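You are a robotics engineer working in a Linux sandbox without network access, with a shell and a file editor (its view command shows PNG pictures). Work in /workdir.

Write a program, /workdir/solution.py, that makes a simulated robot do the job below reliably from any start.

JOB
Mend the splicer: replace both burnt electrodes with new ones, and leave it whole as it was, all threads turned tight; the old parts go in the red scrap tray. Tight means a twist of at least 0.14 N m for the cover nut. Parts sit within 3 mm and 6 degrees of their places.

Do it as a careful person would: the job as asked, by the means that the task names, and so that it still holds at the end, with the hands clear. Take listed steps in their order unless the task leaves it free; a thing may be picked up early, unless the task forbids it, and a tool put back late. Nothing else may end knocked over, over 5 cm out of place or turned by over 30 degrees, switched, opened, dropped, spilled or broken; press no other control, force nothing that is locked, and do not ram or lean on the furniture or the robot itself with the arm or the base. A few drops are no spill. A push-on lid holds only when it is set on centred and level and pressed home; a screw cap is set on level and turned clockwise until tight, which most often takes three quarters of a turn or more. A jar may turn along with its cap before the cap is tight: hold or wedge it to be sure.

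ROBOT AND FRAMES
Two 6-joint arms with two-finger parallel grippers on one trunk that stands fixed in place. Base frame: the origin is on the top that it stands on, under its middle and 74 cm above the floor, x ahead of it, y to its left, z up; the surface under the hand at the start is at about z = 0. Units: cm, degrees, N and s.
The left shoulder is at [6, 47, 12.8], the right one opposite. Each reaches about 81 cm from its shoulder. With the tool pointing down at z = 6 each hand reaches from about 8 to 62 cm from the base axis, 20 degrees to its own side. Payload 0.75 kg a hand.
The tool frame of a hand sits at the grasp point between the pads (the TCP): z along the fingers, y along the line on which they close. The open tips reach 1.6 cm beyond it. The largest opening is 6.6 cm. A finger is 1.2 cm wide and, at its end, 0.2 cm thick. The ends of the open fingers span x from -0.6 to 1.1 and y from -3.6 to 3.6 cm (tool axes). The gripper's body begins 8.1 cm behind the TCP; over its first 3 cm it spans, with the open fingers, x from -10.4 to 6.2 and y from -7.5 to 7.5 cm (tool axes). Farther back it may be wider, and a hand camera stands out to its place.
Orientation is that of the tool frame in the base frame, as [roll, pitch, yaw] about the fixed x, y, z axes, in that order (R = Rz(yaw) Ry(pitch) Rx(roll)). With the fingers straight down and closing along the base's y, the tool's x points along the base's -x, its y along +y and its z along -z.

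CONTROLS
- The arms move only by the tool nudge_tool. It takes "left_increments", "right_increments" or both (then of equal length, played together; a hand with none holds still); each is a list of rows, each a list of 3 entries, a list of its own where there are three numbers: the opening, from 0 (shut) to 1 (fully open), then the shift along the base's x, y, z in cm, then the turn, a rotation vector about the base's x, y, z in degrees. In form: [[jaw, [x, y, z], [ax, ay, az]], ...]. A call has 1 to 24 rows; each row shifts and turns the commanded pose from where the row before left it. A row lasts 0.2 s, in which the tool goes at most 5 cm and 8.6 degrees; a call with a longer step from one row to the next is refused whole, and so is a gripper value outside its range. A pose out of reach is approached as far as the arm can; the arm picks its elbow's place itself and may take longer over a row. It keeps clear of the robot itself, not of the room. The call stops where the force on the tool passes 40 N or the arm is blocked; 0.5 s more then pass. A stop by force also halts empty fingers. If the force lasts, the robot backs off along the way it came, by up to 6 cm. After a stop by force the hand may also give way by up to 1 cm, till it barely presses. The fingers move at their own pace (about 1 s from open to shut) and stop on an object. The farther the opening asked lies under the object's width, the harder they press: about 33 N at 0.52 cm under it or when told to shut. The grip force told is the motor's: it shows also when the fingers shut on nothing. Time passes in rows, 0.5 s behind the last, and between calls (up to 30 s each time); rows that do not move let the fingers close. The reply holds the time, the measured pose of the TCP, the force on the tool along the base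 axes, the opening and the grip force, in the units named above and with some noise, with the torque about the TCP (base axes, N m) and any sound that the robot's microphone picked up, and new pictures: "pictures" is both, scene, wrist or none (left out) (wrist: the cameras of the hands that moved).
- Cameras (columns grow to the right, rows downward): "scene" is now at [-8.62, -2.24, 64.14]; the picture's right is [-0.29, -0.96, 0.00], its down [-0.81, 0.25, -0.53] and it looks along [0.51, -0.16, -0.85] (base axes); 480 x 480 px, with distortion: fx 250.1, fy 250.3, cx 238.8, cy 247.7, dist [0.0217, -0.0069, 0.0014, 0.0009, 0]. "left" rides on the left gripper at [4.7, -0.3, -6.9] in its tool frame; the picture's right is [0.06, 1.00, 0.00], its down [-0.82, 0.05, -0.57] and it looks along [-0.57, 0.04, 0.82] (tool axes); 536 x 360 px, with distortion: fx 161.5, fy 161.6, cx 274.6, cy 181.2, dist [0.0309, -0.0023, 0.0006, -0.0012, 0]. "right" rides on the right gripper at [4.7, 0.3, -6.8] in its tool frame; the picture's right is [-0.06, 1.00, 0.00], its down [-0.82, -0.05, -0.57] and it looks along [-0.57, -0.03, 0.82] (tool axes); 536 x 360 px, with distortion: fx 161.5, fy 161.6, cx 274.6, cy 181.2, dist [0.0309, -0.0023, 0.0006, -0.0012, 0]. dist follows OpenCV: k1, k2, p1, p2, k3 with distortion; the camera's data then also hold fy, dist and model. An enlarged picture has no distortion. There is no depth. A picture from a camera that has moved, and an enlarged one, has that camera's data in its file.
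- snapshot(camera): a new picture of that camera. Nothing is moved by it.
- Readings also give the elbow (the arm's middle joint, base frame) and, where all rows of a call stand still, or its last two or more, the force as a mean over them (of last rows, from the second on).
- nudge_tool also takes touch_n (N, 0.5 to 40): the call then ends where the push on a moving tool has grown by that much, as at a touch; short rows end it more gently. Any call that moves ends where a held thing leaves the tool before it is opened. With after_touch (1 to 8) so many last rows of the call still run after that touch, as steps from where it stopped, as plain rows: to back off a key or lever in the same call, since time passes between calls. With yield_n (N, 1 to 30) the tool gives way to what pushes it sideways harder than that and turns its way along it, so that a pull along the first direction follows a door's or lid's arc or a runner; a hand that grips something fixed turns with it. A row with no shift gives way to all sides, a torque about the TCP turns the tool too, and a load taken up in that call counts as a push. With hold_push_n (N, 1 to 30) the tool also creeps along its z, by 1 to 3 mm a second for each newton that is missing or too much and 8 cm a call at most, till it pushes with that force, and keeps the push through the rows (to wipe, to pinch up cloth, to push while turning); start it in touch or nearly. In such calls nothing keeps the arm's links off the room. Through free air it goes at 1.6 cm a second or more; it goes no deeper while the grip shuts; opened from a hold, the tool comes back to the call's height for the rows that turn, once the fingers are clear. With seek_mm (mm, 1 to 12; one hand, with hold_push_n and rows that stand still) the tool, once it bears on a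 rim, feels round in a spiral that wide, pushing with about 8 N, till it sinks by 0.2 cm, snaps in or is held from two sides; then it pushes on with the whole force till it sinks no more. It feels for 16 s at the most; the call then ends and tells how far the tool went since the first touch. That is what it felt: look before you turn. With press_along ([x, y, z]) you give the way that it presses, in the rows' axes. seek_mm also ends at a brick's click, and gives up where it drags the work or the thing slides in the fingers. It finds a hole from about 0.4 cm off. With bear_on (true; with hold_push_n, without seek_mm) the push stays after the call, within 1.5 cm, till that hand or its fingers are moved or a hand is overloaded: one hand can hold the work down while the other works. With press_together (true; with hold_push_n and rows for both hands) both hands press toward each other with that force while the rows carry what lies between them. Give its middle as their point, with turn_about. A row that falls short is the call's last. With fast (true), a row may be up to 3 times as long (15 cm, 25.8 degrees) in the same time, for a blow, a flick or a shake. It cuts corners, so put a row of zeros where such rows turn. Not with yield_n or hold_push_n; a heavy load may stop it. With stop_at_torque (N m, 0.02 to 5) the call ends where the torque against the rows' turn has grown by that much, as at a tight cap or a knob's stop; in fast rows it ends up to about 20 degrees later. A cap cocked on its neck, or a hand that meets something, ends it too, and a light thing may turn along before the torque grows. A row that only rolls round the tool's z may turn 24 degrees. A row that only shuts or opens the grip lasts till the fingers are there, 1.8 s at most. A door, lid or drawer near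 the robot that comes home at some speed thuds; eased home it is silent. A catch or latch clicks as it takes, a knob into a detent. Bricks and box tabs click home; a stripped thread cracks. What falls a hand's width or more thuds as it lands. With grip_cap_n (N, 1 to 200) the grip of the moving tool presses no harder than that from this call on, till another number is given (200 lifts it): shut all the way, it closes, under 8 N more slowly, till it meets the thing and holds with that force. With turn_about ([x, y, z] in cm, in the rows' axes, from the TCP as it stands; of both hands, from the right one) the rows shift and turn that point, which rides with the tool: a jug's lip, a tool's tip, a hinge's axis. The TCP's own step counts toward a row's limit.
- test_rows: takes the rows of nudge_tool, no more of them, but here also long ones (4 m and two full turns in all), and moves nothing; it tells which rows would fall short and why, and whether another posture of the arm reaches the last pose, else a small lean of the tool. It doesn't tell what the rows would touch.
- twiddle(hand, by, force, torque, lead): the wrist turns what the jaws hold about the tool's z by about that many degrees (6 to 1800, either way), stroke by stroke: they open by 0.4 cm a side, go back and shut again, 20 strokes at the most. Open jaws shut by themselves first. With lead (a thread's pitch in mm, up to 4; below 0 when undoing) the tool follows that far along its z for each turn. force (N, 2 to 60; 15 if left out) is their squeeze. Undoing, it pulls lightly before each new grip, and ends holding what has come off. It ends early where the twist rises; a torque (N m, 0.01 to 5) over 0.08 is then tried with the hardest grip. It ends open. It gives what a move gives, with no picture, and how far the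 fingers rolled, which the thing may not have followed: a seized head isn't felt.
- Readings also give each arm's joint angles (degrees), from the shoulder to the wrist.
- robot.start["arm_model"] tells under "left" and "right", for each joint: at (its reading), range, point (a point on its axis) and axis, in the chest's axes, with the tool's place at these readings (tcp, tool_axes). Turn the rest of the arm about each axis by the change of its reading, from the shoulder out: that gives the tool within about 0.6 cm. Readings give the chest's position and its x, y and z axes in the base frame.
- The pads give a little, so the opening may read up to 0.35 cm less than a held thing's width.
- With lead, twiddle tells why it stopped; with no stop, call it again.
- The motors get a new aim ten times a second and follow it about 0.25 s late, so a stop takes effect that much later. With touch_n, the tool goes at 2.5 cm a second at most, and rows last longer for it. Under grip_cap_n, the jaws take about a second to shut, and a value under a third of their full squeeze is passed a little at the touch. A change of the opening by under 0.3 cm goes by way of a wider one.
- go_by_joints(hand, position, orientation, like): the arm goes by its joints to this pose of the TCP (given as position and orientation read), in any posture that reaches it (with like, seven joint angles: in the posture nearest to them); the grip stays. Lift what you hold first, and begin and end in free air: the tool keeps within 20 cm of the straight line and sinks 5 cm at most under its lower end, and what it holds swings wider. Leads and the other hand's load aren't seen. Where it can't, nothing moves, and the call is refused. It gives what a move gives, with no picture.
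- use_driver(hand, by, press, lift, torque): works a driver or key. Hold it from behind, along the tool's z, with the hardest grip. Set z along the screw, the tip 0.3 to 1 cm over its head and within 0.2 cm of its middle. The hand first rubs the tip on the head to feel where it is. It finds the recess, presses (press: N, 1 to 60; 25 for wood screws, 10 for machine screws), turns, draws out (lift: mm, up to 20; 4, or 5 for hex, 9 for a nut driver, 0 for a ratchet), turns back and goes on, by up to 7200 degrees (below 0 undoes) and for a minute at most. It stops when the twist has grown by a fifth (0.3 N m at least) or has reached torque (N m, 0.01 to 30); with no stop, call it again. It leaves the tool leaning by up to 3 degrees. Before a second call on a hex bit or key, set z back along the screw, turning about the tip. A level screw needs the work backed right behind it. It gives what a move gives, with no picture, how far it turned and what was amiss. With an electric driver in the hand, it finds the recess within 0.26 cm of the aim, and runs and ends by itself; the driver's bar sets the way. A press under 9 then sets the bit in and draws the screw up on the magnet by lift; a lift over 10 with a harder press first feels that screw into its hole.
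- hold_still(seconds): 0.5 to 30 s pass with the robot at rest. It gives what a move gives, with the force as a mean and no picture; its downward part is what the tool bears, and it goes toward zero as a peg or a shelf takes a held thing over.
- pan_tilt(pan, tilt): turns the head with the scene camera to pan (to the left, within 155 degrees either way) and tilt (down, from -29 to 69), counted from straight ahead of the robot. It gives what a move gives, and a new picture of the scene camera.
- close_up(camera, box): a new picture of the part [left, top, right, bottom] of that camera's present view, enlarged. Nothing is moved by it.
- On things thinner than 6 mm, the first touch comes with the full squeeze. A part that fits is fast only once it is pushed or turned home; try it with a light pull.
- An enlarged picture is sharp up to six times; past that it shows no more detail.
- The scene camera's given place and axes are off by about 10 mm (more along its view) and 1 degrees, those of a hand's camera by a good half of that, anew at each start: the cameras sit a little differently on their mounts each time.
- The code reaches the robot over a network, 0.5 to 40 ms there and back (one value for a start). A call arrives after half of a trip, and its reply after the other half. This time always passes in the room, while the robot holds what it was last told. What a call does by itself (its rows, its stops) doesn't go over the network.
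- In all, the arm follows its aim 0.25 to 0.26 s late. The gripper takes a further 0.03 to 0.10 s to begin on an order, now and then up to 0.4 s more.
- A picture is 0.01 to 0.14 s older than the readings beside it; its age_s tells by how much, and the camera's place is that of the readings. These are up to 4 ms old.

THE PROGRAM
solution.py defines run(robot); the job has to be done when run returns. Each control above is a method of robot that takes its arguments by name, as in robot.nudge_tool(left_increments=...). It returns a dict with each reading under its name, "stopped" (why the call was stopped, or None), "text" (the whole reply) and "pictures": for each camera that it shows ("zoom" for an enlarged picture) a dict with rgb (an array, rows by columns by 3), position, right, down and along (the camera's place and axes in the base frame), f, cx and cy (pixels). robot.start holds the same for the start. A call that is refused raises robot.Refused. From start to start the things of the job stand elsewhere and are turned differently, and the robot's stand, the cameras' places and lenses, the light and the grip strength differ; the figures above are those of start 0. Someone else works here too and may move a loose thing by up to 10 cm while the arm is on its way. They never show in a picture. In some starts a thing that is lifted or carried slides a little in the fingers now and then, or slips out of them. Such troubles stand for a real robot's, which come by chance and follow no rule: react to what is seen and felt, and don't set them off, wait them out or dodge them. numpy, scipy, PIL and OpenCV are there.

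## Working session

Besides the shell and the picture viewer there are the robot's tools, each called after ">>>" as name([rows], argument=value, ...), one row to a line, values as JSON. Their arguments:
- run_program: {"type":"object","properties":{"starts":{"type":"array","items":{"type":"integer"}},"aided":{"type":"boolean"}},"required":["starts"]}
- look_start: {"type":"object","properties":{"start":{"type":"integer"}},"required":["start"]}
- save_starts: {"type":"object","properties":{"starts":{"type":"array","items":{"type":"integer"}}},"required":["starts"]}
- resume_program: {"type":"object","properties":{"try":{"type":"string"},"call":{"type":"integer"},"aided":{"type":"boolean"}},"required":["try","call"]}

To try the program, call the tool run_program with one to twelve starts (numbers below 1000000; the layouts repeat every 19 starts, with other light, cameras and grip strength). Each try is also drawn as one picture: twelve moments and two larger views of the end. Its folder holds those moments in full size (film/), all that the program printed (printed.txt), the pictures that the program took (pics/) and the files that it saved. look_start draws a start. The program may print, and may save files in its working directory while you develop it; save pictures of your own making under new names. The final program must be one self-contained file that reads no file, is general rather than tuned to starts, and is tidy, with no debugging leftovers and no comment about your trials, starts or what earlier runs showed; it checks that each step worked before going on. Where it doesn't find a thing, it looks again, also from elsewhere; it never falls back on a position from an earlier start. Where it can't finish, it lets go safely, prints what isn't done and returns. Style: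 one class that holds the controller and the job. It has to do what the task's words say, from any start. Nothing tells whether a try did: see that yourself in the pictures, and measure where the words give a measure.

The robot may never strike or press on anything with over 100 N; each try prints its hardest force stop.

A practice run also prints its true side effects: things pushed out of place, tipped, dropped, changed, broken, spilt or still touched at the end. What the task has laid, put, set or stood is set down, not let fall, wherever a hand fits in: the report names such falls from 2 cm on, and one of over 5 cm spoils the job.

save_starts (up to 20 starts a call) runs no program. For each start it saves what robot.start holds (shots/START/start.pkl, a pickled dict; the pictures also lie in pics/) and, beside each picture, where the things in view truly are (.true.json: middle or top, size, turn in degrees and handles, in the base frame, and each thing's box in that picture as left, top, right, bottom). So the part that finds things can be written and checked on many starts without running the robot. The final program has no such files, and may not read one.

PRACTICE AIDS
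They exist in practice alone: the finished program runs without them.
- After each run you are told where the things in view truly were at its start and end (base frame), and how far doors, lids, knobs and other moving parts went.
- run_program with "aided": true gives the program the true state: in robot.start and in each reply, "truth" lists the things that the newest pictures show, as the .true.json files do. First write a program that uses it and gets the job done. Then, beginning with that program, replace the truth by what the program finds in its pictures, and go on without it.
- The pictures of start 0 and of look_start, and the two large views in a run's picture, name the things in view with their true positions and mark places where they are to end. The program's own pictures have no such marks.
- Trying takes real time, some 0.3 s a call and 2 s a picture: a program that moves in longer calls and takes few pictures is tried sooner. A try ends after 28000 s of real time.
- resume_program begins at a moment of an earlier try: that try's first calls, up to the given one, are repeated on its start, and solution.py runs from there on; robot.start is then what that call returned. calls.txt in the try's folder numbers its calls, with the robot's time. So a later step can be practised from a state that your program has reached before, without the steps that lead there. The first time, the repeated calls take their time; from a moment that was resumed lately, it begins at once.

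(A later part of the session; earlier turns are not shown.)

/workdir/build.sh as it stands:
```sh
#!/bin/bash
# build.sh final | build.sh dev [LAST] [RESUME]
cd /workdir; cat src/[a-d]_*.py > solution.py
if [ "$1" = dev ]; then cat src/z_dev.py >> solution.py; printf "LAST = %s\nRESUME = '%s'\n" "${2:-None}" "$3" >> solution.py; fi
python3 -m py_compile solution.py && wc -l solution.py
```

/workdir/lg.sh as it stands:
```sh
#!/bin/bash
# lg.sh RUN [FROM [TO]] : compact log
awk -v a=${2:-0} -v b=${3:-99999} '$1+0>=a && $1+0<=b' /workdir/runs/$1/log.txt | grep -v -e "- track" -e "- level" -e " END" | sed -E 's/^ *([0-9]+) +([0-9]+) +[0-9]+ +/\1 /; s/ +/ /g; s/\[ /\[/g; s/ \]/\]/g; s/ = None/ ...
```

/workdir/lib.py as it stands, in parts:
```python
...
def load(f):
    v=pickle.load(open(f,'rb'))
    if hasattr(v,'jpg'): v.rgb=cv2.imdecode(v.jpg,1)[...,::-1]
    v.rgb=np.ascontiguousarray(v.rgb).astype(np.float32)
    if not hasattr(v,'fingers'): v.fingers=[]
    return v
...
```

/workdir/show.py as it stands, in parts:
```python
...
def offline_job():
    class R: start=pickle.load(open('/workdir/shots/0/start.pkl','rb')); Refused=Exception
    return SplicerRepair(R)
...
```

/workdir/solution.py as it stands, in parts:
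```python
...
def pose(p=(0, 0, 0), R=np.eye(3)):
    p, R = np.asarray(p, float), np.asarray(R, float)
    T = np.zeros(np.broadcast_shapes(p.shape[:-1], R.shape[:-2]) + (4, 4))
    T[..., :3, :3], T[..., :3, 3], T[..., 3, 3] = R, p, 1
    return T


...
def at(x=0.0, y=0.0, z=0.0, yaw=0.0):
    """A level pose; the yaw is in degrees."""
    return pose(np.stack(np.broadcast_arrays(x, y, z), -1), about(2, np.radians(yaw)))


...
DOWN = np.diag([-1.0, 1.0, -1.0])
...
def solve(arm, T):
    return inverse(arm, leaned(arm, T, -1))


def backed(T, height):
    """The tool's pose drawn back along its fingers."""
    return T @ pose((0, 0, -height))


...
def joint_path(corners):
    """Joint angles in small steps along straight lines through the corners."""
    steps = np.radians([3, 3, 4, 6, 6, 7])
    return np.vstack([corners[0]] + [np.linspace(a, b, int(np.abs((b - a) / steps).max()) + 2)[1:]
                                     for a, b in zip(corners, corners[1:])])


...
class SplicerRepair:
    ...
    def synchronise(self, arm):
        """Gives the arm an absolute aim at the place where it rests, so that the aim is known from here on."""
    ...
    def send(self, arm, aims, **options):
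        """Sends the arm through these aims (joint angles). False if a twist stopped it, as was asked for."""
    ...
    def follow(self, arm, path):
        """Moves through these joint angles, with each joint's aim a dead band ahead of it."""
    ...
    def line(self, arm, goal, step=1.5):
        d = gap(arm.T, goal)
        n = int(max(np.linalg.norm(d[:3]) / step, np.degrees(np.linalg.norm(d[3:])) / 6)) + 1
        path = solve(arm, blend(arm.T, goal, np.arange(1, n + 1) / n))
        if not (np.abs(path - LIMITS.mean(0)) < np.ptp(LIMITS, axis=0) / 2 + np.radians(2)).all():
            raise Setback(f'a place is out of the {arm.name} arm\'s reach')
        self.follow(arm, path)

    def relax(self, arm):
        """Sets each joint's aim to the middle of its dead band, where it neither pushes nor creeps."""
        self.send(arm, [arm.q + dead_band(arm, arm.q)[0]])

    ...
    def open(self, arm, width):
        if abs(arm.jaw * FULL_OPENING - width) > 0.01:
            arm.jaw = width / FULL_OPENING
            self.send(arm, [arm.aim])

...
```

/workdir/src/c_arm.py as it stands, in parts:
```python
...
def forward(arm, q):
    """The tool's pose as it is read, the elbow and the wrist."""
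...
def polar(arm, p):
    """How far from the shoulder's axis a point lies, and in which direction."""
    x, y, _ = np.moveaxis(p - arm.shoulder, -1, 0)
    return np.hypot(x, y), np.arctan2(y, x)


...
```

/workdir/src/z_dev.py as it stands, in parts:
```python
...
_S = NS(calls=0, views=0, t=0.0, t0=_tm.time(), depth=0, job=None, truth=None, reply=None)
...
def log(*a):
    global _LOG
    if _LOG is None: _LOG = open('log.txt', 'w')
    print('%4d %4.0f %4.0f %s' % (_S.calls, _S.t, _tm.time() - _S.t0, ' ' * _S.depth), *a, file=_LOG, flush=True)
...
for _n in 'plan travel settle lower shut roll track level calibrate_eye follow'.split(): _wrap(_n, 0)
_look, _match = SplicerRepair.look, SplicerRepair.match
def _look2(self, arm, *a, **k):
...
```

```bash
cd /workdir && ./lg.sh 032_start19 370 | grep -v "match v.* \(scrap\|el holder\|.* new el\|wind\|mirror\)" | grep -v "find\|search" | head -60; cat ctl.py
```

```text
370 match v50 splicer q 0.95 d 1.6 [19.18 2.33 10.19 -0.21 -0.03 -88.64] shift [-0.11 -0.03 0.45]
370 match v50 first el cover q 0.95 d 0.0 [21.91 2.42 10.1 -0.05 -0.18 -88.71] shift [-0. -0. -0.02]
372 match v51 splicer q 0.87 d 0.1 [19.19 2.35 10.15 0.15 0.11 -88.74] shift [-0.01 0. -0.03]
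372 match v51 first el cover q 0.98 d 0.0 [21.9 2.42 10.09 -0.23 -0.39 -88.78] shift [-0. 0. 0.02]
374 - settle left [21.9 2.42 12.19 0. 0. 1.22] calls 2 err [0.07 0.09 0.09]
378 - lower left [21.9 2.42 10.89 0. 0. 1.22] 0.50 = 0.08 calls 4 err [0.02 0.41 -0.05]
387 SETBACK in settle left [21.9 2.42 10.89 0. 0. 1.22] : the left hand does not come to its place
387 > recover first el cover
388 > survey [9]
394 match v54 splicer q 0.92 d 11.7 [19.29 2.37 9.75 0.08 0.07 90.43] shift [0.13 3.27 -0.25]
394 match v54 splicer q 0.92 d 18.3 [19.28 2.37 9.76 0.09 0.08 90.44] shift [0.13 3.27 -0.24]
394 match v54 splicer q 0.43 d 14.8 [18.73 1.97 9.97 0.54 0.08 -179.51] shift [-0.43 2.87 -0.03]
394 match v54 splicer q 0.48 d 10.7 [19.61 1.97 10.07 1.79 -0.01 -179.53] shift [0.45 2.87 0.07]
394 match v54 splicer q 0.45 d 15.4 [18.71 1.96 9.99 0.5 0.13 -179.49] shift [-0.45 2.86 -0.01]
394 match v54 splicer q 0.92 d 17.8 [19.29 2.36 9.73 0.28 0.05 -89.53] shift [0.13 3.26 -0.27]
394 match v54 splicer q 0.92 d 11.9 [19.29 2.36 9.73 0.28 0.06 -89.52] shift [0.13 3.26 -0.27]
394 match v54 splicer q 0.92 d 18.4 [19.29 2.36 9.74 0.27 0.07 -89.52] shift [0.13 3.26 -0.26]
394 match v54 splicer q 0.31 d 11.0 [18.77 1.27 9.94 -0.05 -0.01 0.41] shift [-0.39 2.17 -0.06]
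394 match v54 splicer q 0.44 d 8.8 [18.73 1.97 9.98 0.05 -0.24 0.49] shift [-0.43 2.87 -0.02]
394 match v54 splicer q 0.44 d 15.3 [18.72 1.97 9.99 0.08 -0.25 0.5] shift [-0.44 2.87 -0.01]
394 match v54 splicer q 0.92 d 17.7 [19.29 2.37 9.75 0.08 0.07 90.43] shift [0.13 3.27 -0.25]
408 match v68 first cover nut q 1.00 d 0.2 [6.12 16.77 -0.15 -0.04 -0. -89.8] shift [-0.04 0. -0.15]
410 match v70 second cover nut q 1.00 d 0.2 [-3.27 19.79 -0.14 -0.03 -0.02 -89.59] shift [-0.09 0.02 -0.14]
411 - plan first el cover None = 
411 > pick first el cover
413 - travel left [16.59 2.29 15.49 0.41 0.2 0.4] 
414 match v71 splicer q 0.93 d 2.0 [19.26 2.44 10.22 -0.42 0.59 91.29] shift [-0.02 0.07 0.47]
414 match v71 first el cover q 0.95 d 0.0 [16.59 2.45 10.14 0.19 -0.23 91.35] shift [0.04 0.01 -0.03]
416 match v72 splicer q 0.90 d 0.2 [19.26 2.48 10.21 -0.23 -0.24 91.19] shift [-0.02 -0.03 -0.02]
416 match v72 first el cover q 0.99 d 0.1 [16.55 2.42 10.14 0.26 0.05 91.22] shift [0. 0.01 0.03]
425 SETBACK in settle left [16.55 2.42 12.24 0. 0. 1.22] : the left hand does not come to its place
425 Traceback (most recent call last):
from models import *
JOINTS = [0, 1, 3, 4, 5, 6]
OPENING = 6.6


def chain_of(model, chest):
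    axes = np.array(model['axis'])[JOINTS]
    return NS(at=np.radians(model['at'])[JOINTS], limits=np.radians(model['range'])[JOINTS],
              points=np.array(model['point'])[JOINTS] + chest, axes=axes / np.linalg.norm(axes, axis=1)[:, None],
              tool=pose(np.add(model['tcp'], chest), Rot.from_matrix(np.transpose(model['tool_axes'])).as_matrix()))


def forward(chain, q):
    """The tool's pose, its Jacobian and a point on each joint's axis."""
    T, points, axes = np.eye(4), [], []
    for point, axis, R in zip(chain.points, chain.axes, turn(chain.axes * (q - chain.at)[:, None])):
        points.append(apply(T, point))
        axes.append(T[:3, :3] @ axis)
        T = T @ pose(point - R @ point, R)
    T = T @ chain.tool
    return T, np.vstack([np.cross(axes, T[:3, 3] - points).T, np.transpose(axes)]), np.array(points)


def gap(A, B):
    """The shift and the turn that lead from pose A to pose B, along the base axes."""
    return np.r_[B[:3, 3] - A[:3, 3], Rot.from_matrix(B[:3, :3] @ A[:3, :3].T).as_rotvec()]


def inverse(chain, T, q):
    """The joint angles near q that give the pose T, or None."""
    q = np.array(q, float)
    for _ in range(40):
        now, J, _ = forward(chain, q)
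        step = np.linalg.solve(J.T @ J + 1e-4 * np.eye(6), J.T @ gap(now, T))
        if np.abs(step).max() < 1e-5:
            return q if (np.abs(q - chain.limits.mean(1)) < np.ptp(chain.limits, axis=1) / 2 - 0.02).all() else None
        q += step * min(1, 0.4 / np.abs(step).max())
    return None


def blend(A, B, part):
    d = gap(A, B) * part
    return pose(A[:3, 3] + d[:3], turn(d[3:]) @ A[:3, :3])


def shifted(T, d):
    return pose(d) @ T


DOWN = np.diag([-1.0, 1.0, -1.0])


def dead_band(chain, q):
    """The middle and half the width of the range in which each joint's aim may lie without moving it."""
    reach = np.hypot(*(forward(chain, q)[0][:2, 3] - chain.points[0, :2]))
    return (np.radians([0, -0.021 * reach, -0.5, 0, 0, 0]),
            np.radians([0.12, 0.1 + 0.015 * reach, 0.47, 0.18, 0.3, 0.13]))


def bearing(arm, p):
    """The turn about the vertical that leads from the base's x to the direction in which the arm reaches p."""
    x, y = p[:2] - arm.chain.points[0, :2]
    return turn([0, 0, np.arctan2(y, x)])


def leaned(arm, T, sign=1):
    """The tool's true pose from the one that is read (sign 1), or the other way (sign -1)."""
    return pose(T[:3, 3], turn(sign * bearing(arm, T[:3, 3]) @ arm.lean) @ T[:3, :3])


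class Ctl:
    def __init__(self, robot):
        self.robot = robot
        start = robot.start
        self.arms = {name: NS(name=name, chain=chain_of(start['arm_model'][name], start['chest position']),
                              jaw=min(1.0, start[name + '_gripper_width'] / OPENING), aim=None,
                              eye=inv(nominal(name)), lean=np.zeros(3))
                     for name in ('left', 'right')}
        self.absorb(start)

    def absorb(self, reply):
        self.reply = reply
        for name, arm in self.arms.items():
            arm.read = pose(reply[name + '_position'],
                            Rot.from_euler('xyz', reply[name + '_orientation'], degrees=True).as_matrix())
            arm.T = leaned(arm, arm.read)
            rough = np.radians(reply[name + '_joint angles'])[JOINTS]
            fine = inverse(arm.chain, arm.read, rough)
            arm.q = rough if fine is None or np.abs(fine - rough).max() > 0.02 else fine
            arm.width = reply[name + '_gripper_width']
            arm.force = np.array(reply[name + '_ft_force'])
            arm.torque = np.array(reply[name + '_torque'])
        return reply

    def synchronise(self, arm):
        """Gives the arm an absolute aim at the place where it rests, so that the aim is known from here on."""
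        arm.aim = arm.q + dead_band(arm.chain, arm.q)[0]
        T = forward(arm.chain, arm.aim)[0]
        self.absorb(self.robot.go_by_joints(
            hand=arm.name, position=T[:3, 3].tolist(), like=np.insert(np.degrees(arm.q), 2, 0).tolist(),
            orientation=Rot.from_matrix(T[:3, :3]).as_euler('xyz', degrees=True).tolist()))

    def send(self, arm, aims, **options):
        """Sends the arm through these aims (joint angles); False if it was stopped."""
        rows, last = [], forward(arm.chain, arm.aim)[0]
        for aim in aims:
            T = forward(arm.chain, aim)[0]
            d, last = gap(last, T), T
            shift, angle = np.linalg.norm(d[:3]), np.degrees(np.linalg.norm(d[3:]))
            rolling = shift < 1e-3 and np.linalg.norm(np.cross(d[3:], T[:3, 2])) < 1e-4
            n = int(max(shift / 4.8, angle / (23 if rolling else 8.4))) + 1
            rows += [[float(arm.jaw), (d[:3] / n).tolist(), np.degrees(d[3:] / n).tolist()]] * n
        for first in range(0, len(rows), 24):
            reply = self.absorb(self.robot.nudge_tool(**{arm.name + '_increments': rows[first:first + 24]}, **options))
            if reply['stopped']:
                arm.aim = arm.q
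                return False
        arm.aim = aims[-1]
        return True

    def follow(self, arm, path, **options):
        """Moves through these joint angles, leading each joint by its dead band."""
        path = np.vstack([arm.q, path])
        steps = np.diff(path, axis=0)
        sides = np.sign(steps) * (np.ptp(path, axis=0) > np.radians(0.04))
        aims = []
        for q, side in zip(path, np.vstack([0.8 * sides[0], sides])):
            middle, band = dead_band(arm.chain, q)
            aims.append(q + middle + side * band)
        return self.send(arm, aims, **options)

    def line(self, arm, goal, step=2.0, **options):
        d = gap(arm.T, goal)
        n = int(max(np.linalg.norm(d[:3]) / step, np.degrees(np.linalg.norm(d[3:])) / 7.0)) + 1
        path, q = [], arm.q
        for k in range(n):
            q = inverse(arm.chain, leaned(arm, blend(arm.T, goal, (k + 1) / n), -1), q)
            path.append(q)
        return self.follow(arm, path, **options)

    def relax(self, arm):
        """Sets each joint's aim to the middle of its dead band, where it neither pushes nor creeps."""
        return self.send(arm, [arm.q + dead_band(arm.chain, arm.q)[0]])

    def roll(self, arm, degrees, rate=22.0, **options):
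        """Turns the hand about its own axis, anticlockwise as seen from above."""
        n = int(abs(degrees) / rate) + 1
        step = np.r_[np.zeros(5), np.radians(degrees) / n * np.sign(forward(arm.chain, arm.q)[1][5, 5])]
        return self.send(arm, [arm.aim + (k + 1) * step for k in range(n)], **options)

    def settle(self, arm, goal, point=(0, 0, 1.6), across=0.07, high=0.15, tries=6):
        """Brings a point that rides with the tool to where it lies when the tool is at the goal."""
        for k in range(tries + 1):
            error = apply(goal, point) - apply(arm.T, point)
            tilt = np.degrees(np.linalg.norm(gap(arm.T, goal)[3:]))
            if self.verbose: print('   settle', k, error, round(tilt, 2))
            if np.hypot(*error[:2]) < across and abs(error[2]) < high and tilt < 0.8:
                return True
            if k < tries:
                self.line(arm, goal)
        return False

    def lower(self, arm, goal, step=0.45):
        """Goes to the goal in short stages, and stops where the tool lags behind; how far it is then left short."""
        start, way = arm.T, goal[:3, 3] - arm.T[:3, 3]
        length = np.linalg.norm(way)
        n = int(length / step) + 1
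        for k in range(1, n + 1):
            stage = blend(start, goal, k / n)
            self.line(arm, stage, step=0.25)
            if self.verbose: print('   lower', k, stage[:3, 3] - arm.T[:3, 3], arm.force)
            if (stage[:3, 3] - arm.T[:3, 3]) @ way / length > 0.25:
                break
        self.relax(arm)
        return (goal[:3, 3] - arm.T[:3, 3]) @ way / length

    def grip(self, arm, width, **options):
        arm.jaw = float(np.clip(width / OPENING, 0, 1))
        return self.send(arm, [arm.aim], **options)

    def look(self, arm, box=(140, 40, 408, 220)):
        reply = self.robot.close_up(camera=arm.name, box=list(box))
        view = make_view(reply['pictures']['zoom'])
        view.truth = reply.get('truth')
        view.T = leaned(arm, view.T @ inv(nominal(arm.name))) @ inv(arm.eye)
        view.hand = (fingers(arm.width), arm.eye)
        return view

    def level(self, arm, view, T):
        """Corrects the arm's lean by a thing that stands level, seen at T in the camera's frame; its pose."""
        up = (view.T @ T)[:3, 2]
        change = np.cross(up, [0, 0, 1])
        arm.lean += bearing(arm, arm.T[:3, 3]).T @ change
        view.T = pose(arm.T[:3, 3], turn(change)) @ pose(-arm.T[:3, 3]) @ view.T
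        arm.T = leaned(arm, arm.read)
        return view.T @ T
```

```bash
cd /workdir && python3 - <<'EOF'
p='src/z_dev.py'; s=open(p).read()
s=s.replace("_look, _match =","""_send = SplicerRepair.send
def _send2(self, arm, aims, **k):
    before = arm.aim.copy(), arm.q.copy()
    try: return _send(self, arm, aims, **k)
    finally:
        with open('sends.pkl', 'ab') as f: _pk.dump((_S.calls, arm.name, before[0], before[1], np.array(aims), arm.q.copy(), arm.jaw, arm.width, _S.reply[arm.name + '_ft_force'], _S.reply[arm.name + '_torque']), f)
SplicerRepair.send = _send2
_look, _match =""")
open(p,'w').write(s)
EOF
./build.sh dev 1; cat >> solution.py <<'EOF'
def _prep(self):
    rng=np.random.default_rng(1)
    for arm in self.arms:
        self.synchronise(arm)
        home = solve(arm, arm.home)
        self.follow(arm, joint_path([arm.q, np.r_[arm.q[0], home[1:5], arm.q[5]], home])[1:])
    for arm in self.arms:
        for reach,z in ((22,5),(22,14),(30,14),(30,4),(38,4),(38,14),(44,14),(44,4),(50,4),(50,14)):
            b=np.radians(10)*np.sign(arm.shoulder[1])
            G=at(arm.shoulder[0]+reach*np.cos(b),arm.shoulder[1]+reach*np.sin(b),z+2,0)@pose(R=DOWN)
            try:
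                self.line(arm,backed(G,1.5))
                for k in range(2): self.line(arm,backed(G,1.3))
                for h in (.9,.5,.1): self.line(arm,backed(G,h),.25)
                for k in range(3): self.line(arm,G)
                for k in range(5):
                    H=pose(rng.normal(size=3)*.15)@G
                    self.line(arm,H); self.line(arm,H)
                self.relax(arm); self.send(arm,[arm.aim])
            except Setback as e: log(e)
        self.line(arm,backed(arm.T,10)); self.line(arm,arm.home)
SplicerRepair.prepare=_prep
EOF
```

```text
1451 solution.py
```

>>> run_program(starts=[19,25,38], aided=true)

```text
start 19: the program ran to its end; ended at 446 s after 429 calls; force stops 0; side effects: none; picture: runs/033_start19/film.png
truly, at the start (base frame, cm): splicer body middle [18.7, 2.2, 6.3], turned -89.0 degrees; new electrode middle [11.6, -15.7, 0.6], turned -150.0 degrees; new electrode middle [24.8, -9.0, 0.6], turned -50.0 degrees; wind hood middle [18.8, 2.2, 12.9], turned -89.0 degrees; red scrap tray top [19.5, -27.0, 0.4], turned -90.0 degrees; leaflet middle [39.8, -12.6, 13.3], turned -91.0 degrees; red scrap tray middle [19.5, -27.0, 1.3], turned -90.0 degrees; electrode holder middle [6.0, -23.5, 0.5], turned -90.0 degrees
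truly, at the end (base frame, cm): splicer body middle [18.7, 2.2, 6.3], turned -89.0 degrees; new electrode middle [11.6, -15.7, 0.6], turned -150.0 degrees; new electrode middle [24.8, -9.0, 0.6], turned -50.0 degrees; wind hood middle [18.8, 2.2, 12.9], turned -89.0 degrees; red scrap tray top [19.5, -27.0, 0.4], turned -90.0 degrees; red scrap tray middle [19.5, -27.0, 1.3], turned -90.0 degrees; leaflet middle [39.8, -12.6, 13.3], turned -91.0 degrees

start 25: the program ran to its end; ended at 438 s after 428 calls; force stops 0; side effects: none; picture: runs/033_start25/film.png
truly, at the start (base frame, cm): splicer body middle [16.7, -5.4, 6.3], turned -101.0 degrees; new electrode middle [-2.5, -30.0, 0.6], turned -141.0 degrees; new electrode middle [11.6, -21.4, 0.6], turned -16.0 degrees; wind hood middle [16.8, -5.4, 12.9], turned -101.0 degrees; red scrap tray top [19.5, -27.0, 0.4], turned -90.0 degrees; red scrap tray middle [19.5, -27.0, 1.3], turned -90.0 degrees; leaflet middle [43.7, -0.7, 13.3], turned -90.0 degrees; electrode holder middle [6.0, -23.5, 0.5], turned -90.0 degrees
truly, at the end (base frame, cm): splicer body middle [16.7, -5.4, 6.3], turned -101.0 degrees; new electrode middle [-2.5, -30.0, 0.6], turned -141.0 degrees; new electrode middle [11.6, -21.4, 0.6], turned -16.0 degrees; wind hood middle [16.8, -5.4, 12.9], turned -101.0 degrees; red scrap tray top [19.5, -27.0, 0.4], turned -90.0 degrees; red scrap tray middle [19.5, -27.0, 1.3], turned -90.0 degrees

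start 38: the program ran to its end; ended at 455 s after 429 calls; force stops 0; side effects: none; picture: runs/033_start38/film.png
truly, at the start (base frame, cm): splicer body middle [18.7, 2.2, 6.3], turned -89.0 degrees; new electrode middle [11.6, -15.7, 0.6], turned -150.0 degrees; new electrode middle [24.8, -9.0, 0.6], turned -50.0 degrees; wind hood middle [18.8, 2.2, 12.9], turned -89.0 degrees; red scrap tray top [19.5, -27.0, 0.4], turned -90.0 degrees; leaflet middle [39.8, -12.6, 13.3], turned -91.0 degrees; red scrap tray middle [19.5, -27.0, 1.3], turned -90.0 degrees; electrode holder middle [6.0, -23.5, 0.5], turned -90.0 degrees
truly, at the end (base frame, cm): splicer body middle [18.7, 2.2, 6.3], turned -89.0 degrees; new electrode middle [11.6, -15.7, 0.6], turned -150.0 degrees; new electrode middle [24.8, -9.0, 0.6], turned -50.0 degrees; wind hood middle [18.8, 2.2, 12.9], turned -89.0 degrees; red scrap tray top [19.5, -27.0, 0.4], turned -90.0 degrees; red scrap tray middle [19.5, -27.0, 1.3], turned -90.0 degrees; leaflet middle [39.8, -12.6, 13.3], turned -91.0 degrees
```

```bash
cd /workdir && cat > t23.py <<'EOF'
from show import *
def sends(run):
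    out=[]
    with open(f'/workdir/runs/{run}/sends.pkl','rb') as f:
        try:
            while 1: out.append(pickle.load(f))
        except EOFError: pass
    return out
if __name__=='__main__':
  job=offline_job(); arms={a.name:a for a in job.arms}
  for run in ('033_start19','033_start25','033_start38'):
    S=sends(run)
    for name in arms:
        arm=arms[name]; print(run,name); G={}
        for c,n,a0,q0,aims,q,*_ in S:
            if n!=name: continue
            p=forward(arm,q)[0][:3,3]; key=(min((22,30,38,44,50),key=lambda r:abs(r-polar(arm,p)[0])),int(p[2]>11))
            if p[2]>20: continue
            d=np.degrees(q-q0); o=np.degrees(aims[-1]-q); da=np.degrees(aims[-1]-aims[0])
            for j in (0,1,2,4):
                if .05<abs(d[j])<1.5: G.setdefault(key,{}).setdefault((j,int(d[j]>0)),[]).append(o[j])
        for key in sorted(G):
            if key[1]==0 and run!='033_start19': continue
            print('  ',key,' | '.join('%5.2f(%.2f) %5.2f(%.2f)'%tuple(f(G[key].get((j,s),[np.nan])) for s in (0,1) for f in (np.median,np.std)) for j in (0,1,2,4)))
EOF
python3 t23.py
```

```text
033_start19 left
   (22, 0) -0.06(0.11) -0.00(0.14) | -0.83(0.36) -0.19(0.10) | -0.71(0.06)  0.12(0.14) | -0.28(0.18)  0.05(0.18)
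   (22, 1) -0.28(0.17)  0.06(0.26) | -0.77(0.41) -0.10(0.18) | -0.93(0.03) -0.36(0.19) |  0.03(0.16)  0.23(0.09)
   (30, 0) -0.02(0.26)  0.07(0.23) | -1.23(0.08) -0.18(0.41) | -0.61(0.11)  0.03(0.10) | -0.09(0.16)  0.23(0.19)
   (30, 1) -0.21(0.11)  0.05(0.00) | -1.17(0.33) -0.07(0.29) | -0.99(0.16) -0.27(0.11) | -0.13(0.24)  0.41(0.16)
   (38, 0) -0.14(0.04) -0.01(0.12) | -1.62(0.13) -0.15(0.16) | -0.85(0.22)  0.03(0.20) | -0.06(0.22)  0.31(0.22)
   (38, 1) -0.26(0.10) -0.12(0.12) | -1.53(0.30) -0.28(0.18) | -0.68(0.18)  0.06(0.15) | -0.07(0.15)  0.27(0.15)
   (44, 0) -0.31(0.06) -0.18(0.06) | -1.88(0.15) -0.46(0.67) | -0.56(0.16)  0.36(0.31) | -0.24(0.22)  0.19(0.22)
   (44, 1) -0.31(0.09) -0.16(0.13) | -1.82(0.08) -0.57(0.22) | -0.67(0.18)  0.14(0.18) | -0.22(0.28)  0.16(0.19)
   (50, 0) -0.41(0.11) -0.22(0.09) | -1.92(0.44) -0.44(0.75) | -0.39(0.60) -0.04(0.30) | -0.22(0.23)  0.15(0.30)
   (50, 1) -0.27(0.05) -0.11(0.12) | -1.95(0.72) -0.33(0.44) | -0.96(0.25) -0.07(0.30) |  0.16(0.39)  0.26(0.21)
033_start19 right
   (22, 0) -0.11(0.15) -0.05(0.15) | -0.82(0.49) -0.01(0.18) | -0.77(0.07) -0.09(0.18) | -0.22(0.17)  0.14(0.21)
   (22, 1) -0.12(0.17) -0.07(0.24) | -0.59(0.12)  0.05(0.14) | -0.95(0.23) -0.21(0.19) | -0.13(0.14)  0.08(0.14)
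   (30, 0) -0.10(0.10) -0.05(0.14) | -1.04(0.26) -0.04(0.14) | -0.82(0.18) -0.07(0.18) | -0.32(0.15) -0.13(0.24)
   (30, 1) -0.09(0.15) -0.14(0.16) | -0.89(0.04) -0.00(0.10) | -0.84(0.23) -0.21(0.17) | -0.26(0.17)  0.00(0.18)
   (38, 0) -0.06(0.11) -0.09(0.14) | -0.69(0.74) -0.03(0.11) | -0.79(0.30) -0.15(0.25) | -0.25(0.19) -0.00(0.20)
   (38, 1) -0.30(0.17) -0.05(0.14) | -1.47(0.07) -0.17(0.29) | -0.78(0.18) -0.09(0.27) | -0.32(0.30) -0.12(0.17)
   (44, 0) -0.39(0.07) -0.06(0.16) | -1.66(0.66) -0.06(0.13) | -0.92(0.13) -0.45(0.16) | -0.05(0.19) -0.05(0.21)
   (44, 1) -0.17(0.16) -0.19(0.00) | -1.70(0.45) -0.14(0.34) | -0.91(0.29) -0.23(0.23) | -0.04(0.25)  0.21(0.31)
   (50, 0) -0.30(0.07) -0.18(0.00) | -1.74(0.36) -0.23(0.40) | -0.90(0.26) -0.41(0.22) | -0.09(0.18)  0.07(0.15)
   (50, 1) -0.12(0.00) -0.03(0.05) | -1.89(0.40) -0.11(0.09) | -1.05(0.14) -0.17(0.30) | -0.25(0.26)  0.38(0.25)
033_start25 left
   (22, 1)  0.11(0.14)  0.16(0.11) | -0.84(0.12) -0.28(0.09) | -0.91(0.23) -0.05(0.10) | -0.01(0.11)  0.28(0.11)
   (30, 1)  0.04(0.15)  0.12(0.12) | -1.21(0.08) -0.32(0.13) | -0.74(0.20)  0.01(0.29) | -0.11(0.25)  0.19(0.17)
   (38, 1)  0.12(0.04)  0.14(0.07) | -1.70(0.31) -1.19(0.67) | -0.20(0.52)  0.25(0.15) | -0.28(0.19)  0.12(0.21)
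   (44, 1)  0.10(0.09)  0.19(0.07) | -2.07(0.10) -2.14(0.68) |  0.43(0.48)  0.53(0.17) | -0.46(0.20) -0.23(0.28)
   (50, 1)  0.08(0.08)  0.22(0.08) | -1.99(0.10) -0.49(0.00) | -0.71(0.16)  0.04(0.35) | -0.22(0.26)  0.16(0.20)
033_start25 right
   (22, 1)  0.09(0.10)  0.20(0.24) | -0.36(0.11)  0.01(0.07) | -1.07(0.10) -0.30(0.15) | -0.07(0.11)  0.33(0.20)
   (30, 1) -0.00(0.14)  0.14(0.09) | -0.91(0.00)  0.00(0.08) | -1.24(0.22) -0.35(0.30) |  0.15(0.13)  0.49(0.22)
   (38, 1) -0.03(0.13)  0.11(0.09) | -1.50(0.13) -0.19(0.09) | -0.97(0.07) -0.25(0.16) |  0.06(0.18)  0.30(0.07)
   (44, 1) -0.10(0.07)  0.10(0.09) | -1.67(0.35) -0.27(0.27) | -0.92(0.22) -0.32(0.21) |  0.03(0.15)  0.20(0.16)
   (50, 1) -0.05(0.09)  0.11(0.04) | -2.00(0.48) -2.16(0.92) | -0.42(0.28)  0.23(0.27) | -0.40(0.28)  0.09(0.28)
033_start38 left
   (22, 1)  0.07(0.17)  0.16(0.13) | -0.67(0.12)  0.01(0.10) | -0.99(0.09) -0.12(0.15) | -0.10(0.13)  0.33(0.05)
   (30, 1) -0.10(0.11)  0.08(0.12) | -1.09(0.22) -0.04(0.11) | -0.93(0.17) -0.16(0.17) |  0.05(0.20)  0.32(0.19)
   (38, 1) -0.19(0.12) -0.01(0.09) | -1.44(0.05) -0.15(0.11) | -1.03(0.27) -0.14(0.14) | -0.03(0.13)  0.23(0.09)
   (44, 1) -0.25(0.01)  0.03(0.04) | -1.69(0.32) -0.27(0.60) | -0.89(0.21) -0.09(0.32) | -0.05(0.22)  0.24(0.32)
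   (50, 1) -0.09(0.09)  0.11(0.00) | -1.90(0.47) -0.20(0.17) | -0.97(0.39) -0.20(0.23) | -0.04(0.25)  0.16(0.29)
033_start38 right
   (22, 1) -0.16(0.21) -0.24(0.14) | -0.71(0.24) -0.03(0.21) | -0.95(0.08) -0.28(0.31) |  0.13(0.23)  0.40(0.17)
   (30, 1) -0.45(0.22)  0.04(0.08) | -1.04(0.10) -0.15(0.44) | -0.90(0.13) -0.17(0.10) | -0.02(0.23)  0.24(0.12)
   (38, 1) -0.15(0.12)  0.10(0.00) | -1.40(0.04) -0.09(0.09) | -0.91(0.07) -0.43(0.30) |  0.06(0.11)  0.13(0.10)
   (44, 1) -0.19(0.04)  0.04(0.16) | -1.83(0.15) -0.20(0.31) | -0.68(0.20) -0.12(0.21) | -0.04(0.21)  0.28(0.19)
   (50, 1) -0.13(0.02)  0.24(0.00) | -1.78(0.34) -0.18(0.43) | -0.92(0.36) -0.04(0.29) | -0.27(0.21)  0.11(0.32)
```

```bash
cd /workdir && cat > t24.py <<'EOF'
from t23 import *
job=offline_job(); arms={a.name:a for a in job.arms}
run,a,b=sys.argv[1],int(sys.argv[2]),int(sys.argv[3])
for c,n,a0,q0,aims,q,jaw,w,F,Tq in sends(run):
    if a<=c<=b:
        arm=arms[n]; p=forward(arm,q)[0][:3,3]
        print(c,n[0],len(aims),'r%.0f z%.2f'%(polar(arm,p)[0],p[2]),'daim',np.degrees(aims[-1]-a0),'dq',np.degrees(q-q0),'off',np.degrees(aims[-1]-q))
EOF
python3 t24.py 033_start25 133 176
```

```text
133 l 2 r44 z17.25 daim [-0.12  0.    0.    0.36  0.    0.  ] dq [-0.03 -0.01  0.13  0.51 -0.11 -0.07] off [ 0.   -2.13  0.55 -0.13 -0.48  0.26]
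134 l 3 r44 z16.91 daim [ 0.    0.08  0.65 -0.36 -0.73  0.  ] dq [-0.26 -0.09  0.78  0.   -0.69 -0.26] off [ 0.26 -1.96  0.42 -0.49 -0.52  0.52]
135 l 3 r44 z16.71 daim [ 0.12  0.09  0.64  0.   -0.73  0.  ] dq [-0.01 -0.02  0.42 -0.03 -0.59 -0.01] off [ 0.39 -1.86  0.64 -0.46 -0.66  0.53]
136 l 4 r44 z16.52 daim [ 0.    0.1   0.63 -0.   -0.72  0.  ] dq [ 0.17 -0.03  0.42 -0.27 -0.74  0.19] off [ 0.22 -1.72  0.85 -0.19 -0.63  0.34]
137 l 2 r44 z16.16 daim [ 0.    0.79  0.15  0.18 -0.18  0.  ] dq [ 0.06 -0.02  0.72 -0.07 -0.49  0.07] off [ 0.16 -0.92  0.29  0.05 -0.33  0.27]
138 l 2 r44 z16.14 daim [ 0.   -0.    0.    0.18  0.3  -0.  ] dq [ 0.    0.05 -0.03  0.33  0.13 -0.04] off [ 0.16 -0.96  0.32 -0.1  -0.16  0.31]
139 l 2 r44 z16.09 daim [ 0.    0.    0.   -0.36 -0.3   0.  ] dq [-0.    0.04  0.03 -0.02 -0.17 -0.  ] off [ 0.17 -1.    0.28 -0.44 -0.28  0.31]
140 l 2 r44 z15.78 daim [ 0.02  1.03 -1.32 -0.    0.7   0.02] dq [ 0.02  0.73 -0.49 -0.19  0.4   0.05] off [ 0.16 -0.7  -0.55 -0.25  0.02  0.28]
141 l 2 r44 z15.80 daim [ 0.   -1.52  0.94  0.   -0.6  -0.  ] dq [ 0.03  0.04 -0.1  -0.2   0.09  0.06] off [ 0.13 -2.27  0.5  -0.05 -0.67  0.22]
142 l 2 r44 z15.54 daim [ 0.19 -0.2   0.92  0.36 -0.72  0.19] dq [ 0.11 -0.2   0.8   0.16 -0.83 -0.01] off [ 0.21 -2.27  0.62  0.15 -0.56  0.42]
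143 l 2 r44 z15.64 daim [ 0.   -0.    0.   -0.18  0.    0.  ] dq [-0.01 -0.19  0.09  0.16 -0.13 -0.03] off [ 0.22 -2.08  0.53 -0.2  -0.43  0.45]
144 l 2 r44 z15.65 daim [-0.44 -0.05 -0.16 -0.18  0.81 -0.2 ] dq [-0.28 -0.06  0.07 -0.09  0.61  0.03] off [ 0.06 -2.07  0.3  -0.28 -0.23  0.22]
145 l 2 r44 z15.63 daim [ 0.24  0.    0.    0.   -0.6   0.  ] dq [-0.    0.08 -0.08  0.01 -0.51 -0.  ] off [ 0.3  -2.14  0.37 -0.3  -0.32  0.23]
146 l 2 r44 z16.15 daim [-0.27  0.01 -1.62  0.    1.27 -0.41] dq [-0.11 -0.08 -0.88 -0.2   0.99 -0.39] off [ 0.14 -2.05 -0.37 -0.1  -0.05  0.2 ]
147 l 2 r44 z16.19 daim [ 0.12  0.    0.94  0.36 -0.6   0.26] dq [ 0.04 -0.05 -0.01  0.15 -0.28  0.03] off [ 0.22 -2.    0.58  0.11 -0.37  0.44]
148 l 2 r44 z16.18 daim [ 0.27 -0.08  0.01 -0.36  0.36  0.27] dq [ 0.17 -0.03  0.07 -0.03  0.38  0.17] off [ 0.32 -2.05  0.52 -0.21 -0.38  0.54]
149 l 2 r44 z16.21 daim [ 0.    0.    0.    0.18 -0.3   0.  ] dq [ 0.17 -0.   -0.06  0.    0.06  0.17] off [ 0.15 -2.04  0.58 -0.03 -0.74  0.36]
150 l 1 r44 z16.21 daim [-0.15  1.12 -1.08  0.03  0.74 -0.36] dq [-0.04 -0.01  0.02  0.1  -0.02 -0.16] off [ 0.04 -0.91 -0.52 -0.1   0.02  0.16]
151 l 1 r44 z16.22 daim [0. 0. 0. 0. 0. 0.] dq [-0.01 -0.04  0.03 -0.02 -0.1   0.09] off [ 0.05 -0.88 -0.55 -0.08  0.12  0.06]
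152 l 7 r44 z7.36 daim [ -0.22   4.66  11.77  -0.21 -15.69   0.23] dq [ -0.35   4.25  11.03  -0.08 -15.16  -0.05] off [ 0.19 -0.47  0.18 -0.22 -0.41  0.35]
153 l 2 r44 z7.33 daim [ 0.24 -1.38  0.18  0.18 -0.33 -0.  ] dq [ 0.21  0.    0.06  0.   -0.06  0.21] off [ 0.21 -1.84  0.31 -0.04 -0.67  0.14]
154 l 2 r44 z7.34 daim [ 0.    0.    0.    0.    0.   -0.13] dq [ 0.03 -0.02  0.01  0.    0.01  0.03] off [ 0.18 -1.83  0.3  -0.04 -0.68 -0.02]
155 l 3 r44 z6.79 daim [ 0.    1.81  0.36  0.   -0.65  0.  ] dq [ 0.01  0.49  0.36  0.05 -1.16 -0.01] off [ 0.17 -0.5   0.3  -0.09 -0.18 -0.01]
156 l 3 r44 z6.60 daim [ 0.   -0.46  0.35 -0.18 -0.65  0.  ] dq [ 0.04  0.02  0.37 -0.13 -0.47  0.09] off [ 0.14 -0.98  0.28 -0.14 -0.36 -0.1 ]
157 l 4 r44 z5.94 daim [-0.12  1.07  0.34  0.18 -0.65 -0.13] dq [-0.04  0.81  0.08  0.1  -0.4  -0.08] off [ 0.06 -0.71  0.54 -0.06 -0.62 -0.15]
158 l 2 r44 z5.94 daim [ 0.12 -1.44  0.08 -0.18 -0.16  0.13] dq [-0.03 -0.01  0.01 -0.   -0.   -0.03] off [ 0.2  -2.15  0.61 -0.24 -0.78  0.01]
159 l 2 r44 z5.95 daim [0. 0. 0. 0. 0. 0.] dq [ 0.01 -0.08  0.12 -0.02 -0.13  0.02] off [ 0.19 -2.06  0.5  -0.22 -0.65 -0.01]
160 l 2 r44 z5.92 daim [ 0.   -0.    0.    0.18  0.    0.  ] dq [ 0.02 -0.1   0.23  0.2  -0.26 -0.06] off [ 0.18 -1.96  0.27 -0.24 -0.39  0.05]
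161 l 2 r44 z5.87 daim [-0.42  1.    0.09 -0.18 -0.33 -0.31] dq [-0.28 -0.06  0.2  -0.04 -0.34 -0.26] off [ 0.03 -0.9   0.16 -0.38 -0.38  0.01]
162 l 2 r44 z5.86 daim [ 0.24  0.    0.   -0.    0.    0.26] dq [ 0.03 -0.    0.03 -0.   -0.02  0.13] off [ 0.24 -0.9   0.13 -0.38 -0.36  0.14]
163 l 2 r44 z5.74 daim [ 0.1   1.04 -1.66  0.    1.04  0.1 ] dq [ 0.01  0.56 -0.65  0.02  0.19 -0.  ] off [ 0.34 -0.41 -0.87 -0.4   0.49  0.24]
164 l 2 r44 z5.75 daim [ 0.   -1.53  0.94  0.    0.   -0.  ] dq [ 0.   -0.08  0.11  0.    0.58  0.  ] off [ 0.34 -1.86 -0.04 -0.4  -0.09  0.24]
165 l 2 r44 z6.02 daim [ 0.04 -0.59  0.48 -0.   -0.48  0.04] dq [ 0.   -0.47  0.19  0.01 -0.23 -0.01] off [ 0.38 -1.99  0.25 -0.41 -0.34  0.28]
166 l 2 r44 z6.06 daim [0. 0. 0. 0. 0. 0.] dq [ 0.01 -0.09  0.06 -0.02 -0.07  0.02] off [ 0.37 -1.89  0.19 -0.4  -0.27  0.27]
167 l 2 r44 z6.07 daim [ 0.04  0.17  0.23 -0.   -0.39  0.04] dq [ 0.04  0.   -0.02 -0.04 -0.18 -0.05] off [ 0.37 -1.73  0.44 -0.36 -0.49  0.36]
168 l 2 r44 z6.07 daim [ 0.  0.  0. -0.  0.  0.] dq [0. 0. 0. 0. 0. 0.] off [ 0.37 -1.73  0.44 -0.36 -0.49  0.36]
169 l 2 r44 z6.09 daim [-0.34 -0.1  -0.28  0.    0.97 -0.35] dq [-0.02 -0.08  0.09 -0.05  0.3  -0.  ] off [ 0.06 -1.75  0.07 -0.31  0.18  0.01]
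170 l 2 r44 z6.10 daim [ 0.12  0.    0.    0.   -0.6   0.  ] dq [ 0.   -0.02  0.02 -0.    0.01  0.  ] off [ 0.18 -1.72  0.05 -0.31 -0.42  0.01]
171 l 1 r44 z6.11 daim [-0.18  0.8  -0.55  0.31  0.42 -0.01] dq [-0.05  0.02 -0.06  0.13  0.12 -0.1 ] off [ 0.05 -0.95 -0.44 -0.13 -0.12  0.1 ]
172 l 1 r44 z6.11 daim [0. 0. 0. 0. 0. 0.] dq [ 0.01 -0.04  0.07 -0.02 -0.12  0.01] off [ 0.04 -0.91 -0.51 -0.11  0.01  0.09]
173 l 6 r50 z7.26 daim [  0.39  10.88 -20.24  -0.31   9.83   0.36] dq [  0.09  10.31 -19.55  -0.06   9.56   0.24] off [ 0.35 -0.34 -1.19 -0.35  0.28  0.2 ]
174 l 2 r50 z7.36 daim [ 0.   -0.74  0.68  0.   -0.92  0.  ] dq [ 0.05  0.15 -0.46 -0.04  0.11  0.06] off [ 0.3  -1.23 -0.06 -0.32 -0.75  0.15]
175 l 2 r50 z7.40 daim [ 0.   -0.85  0.47 -0.   -0.   -0.13] dq [ 0.06 -0.02 -0.04 -0.24 -0.1  -0.08] off [ 0.24 -2.05  0.45 -0.08 -0.64  0.1 ]
176 l 4 r50 z6.73 daim [ 0.    1.92  0.4   0.36 -0.63  0.13] dq [ 0.01  0.61  0.26  0.36 -0.63  0.01] off [ 0.24 -0.74  0.59 -0.08 -0.64  0.21]
```

```bash
cd /workdir && sed -i "s/_S.reply\[arm.name + '_torque'\]), f)/_S.reply[arm.name + '_torque'], _S.reply[arm.name + '_joint angles']), f)/" src/z_dev.py && sed -i 's/jaw,w,F,Tq in/jaw,w,F,Tq,*J in/' t24.py && ./build.sh dev 1; cat >> solution.py <<'EOF'
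def _prep(self):
    rng=np.random.default_rng(1)
    arm=self.arms[0]
    self.synchronise(arm)
    home = solve(arm, arm.home)
    self.follow(arm, joint_path([arm.q, np.r_[arm.q[0], home[1:5], arm.q[5]], home])[1:])
    G=at(arm.shoulder[0]+46,arm.shoulder[1]+5,14,0)@pose(R=DOWN)
    self.line(arm,G); self.relax(arm)
    for j,step,n in ((0,.05,12),(2,.1,12)):
        for s in [1]*n+[-1]*(2*n)+[1]*n:
            self.send(arm,[arm.aim+np.radians(s*step)*np.eye(6)[j]])
    st=np.radians([.05,.13,.1,.07,.08,.05]); n=12
    for s in [1]*n+[-1]*(2*n)+[1]*n: self.send(arm,[arm.aim+s*st])
    base=arm.aim.copy(); half=np.radians([.1,.8,.47,.18,.3,.13])
    for rows in (1,3):
      for k in range(40):
        sg=rng.choice([-1,1],6)
        goal=base+np.radians(rng.uniform(-.2,.2,6))
        far=goal-sg*(np.radians(.6)+half)
        self.send(arm,[far,far]+list(np.linspace(far,goal+sg*half,rows+1)[1:]))
SplicerRepair.prepare=_prep
EOF
```

```text
1451 solution.py
```

>>> run_program(starts=[25], aided=true)

```text
start 25: the program ran to its end; ended at 223 s after 229 calls; force stops 0; side effects: none; picture: runs/034_start25/film.png
truly, at the start (base frame, cm): splicer body middle [16.7, -5.4, 6.3], turned -101.0 degrees; new electrode middle [-2.5, -30.0, 0.6], turned -141.0 degrees; new electrode middle [11.6, -21.4, 0.6], turned -16.0 degrees; wind hood middle [16.8, -5.4, 12.9], turned -101.0 degrees; red scrap tray top [19.5, -27.0, 0.4], turned -90.0 degrees; red scrap tray middle [19.5, -27.0, 1.3], turned -90.0 degrees; leaflet middle [43.7, -0.7, 13.3], turned -90.0 degrees; electrode holder middle [6.0, -23.5, 0.5], turned -90.0 degrees
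truly, at the end (base frame, cm): splicer body middle [16.7, -5.4, 6.3], turned -101.0 degrees; new electrode middle [-2.5, -30.0, 0.6], turned -141.0 degrees; new electrode middle [11.6, -21.4, 0.6], turned -16.0 degrees; wind hood middle [16.8, -5.4, 12.9], turned -101.0 degrees; red scrap tray top [19.5, -27.0, 0.4], turned -90.0 degrees; red scrap tray middle [19.5, -27.0, 1.3], turned -90.0 degrees; leaflet middle [43.7, -0.7, 13.3], turned -90.0 degrees; electrode holder middle [6.0, -23.5, 0.5], turned -90.0 degrees
y", line 1390, in g
    try: r = f(self, *a, **k)
             ~^^^^^^^^^^^^^^^
  File "solution.py", line 712, in follow
    self.send(arm, [q + middle + side * half
    ~~~~~~~~~^^^^^^^^^^^^^^^^^^^^^^^^^^^^^^^
                    for q, (middle, half), side in zip(path, bands, np.vstack([0.8 * sides[0], sides]))])
                    ^^^^^^^^^^^^^^^^^^^^^^^^^^^^^^^^^^^^^^^^^^^^^^^^^^^^^^^^^^^^^^^^^^^^^^^^^^^^^^^^^^^^^
  File "solution.py", line 1414, in _send2
    before = arm.aim.copy(), arm.q.copy()
             ^^^^^^^
AttributeError: 'types.SimpleNamespace' object has no attribute 'aim'
```

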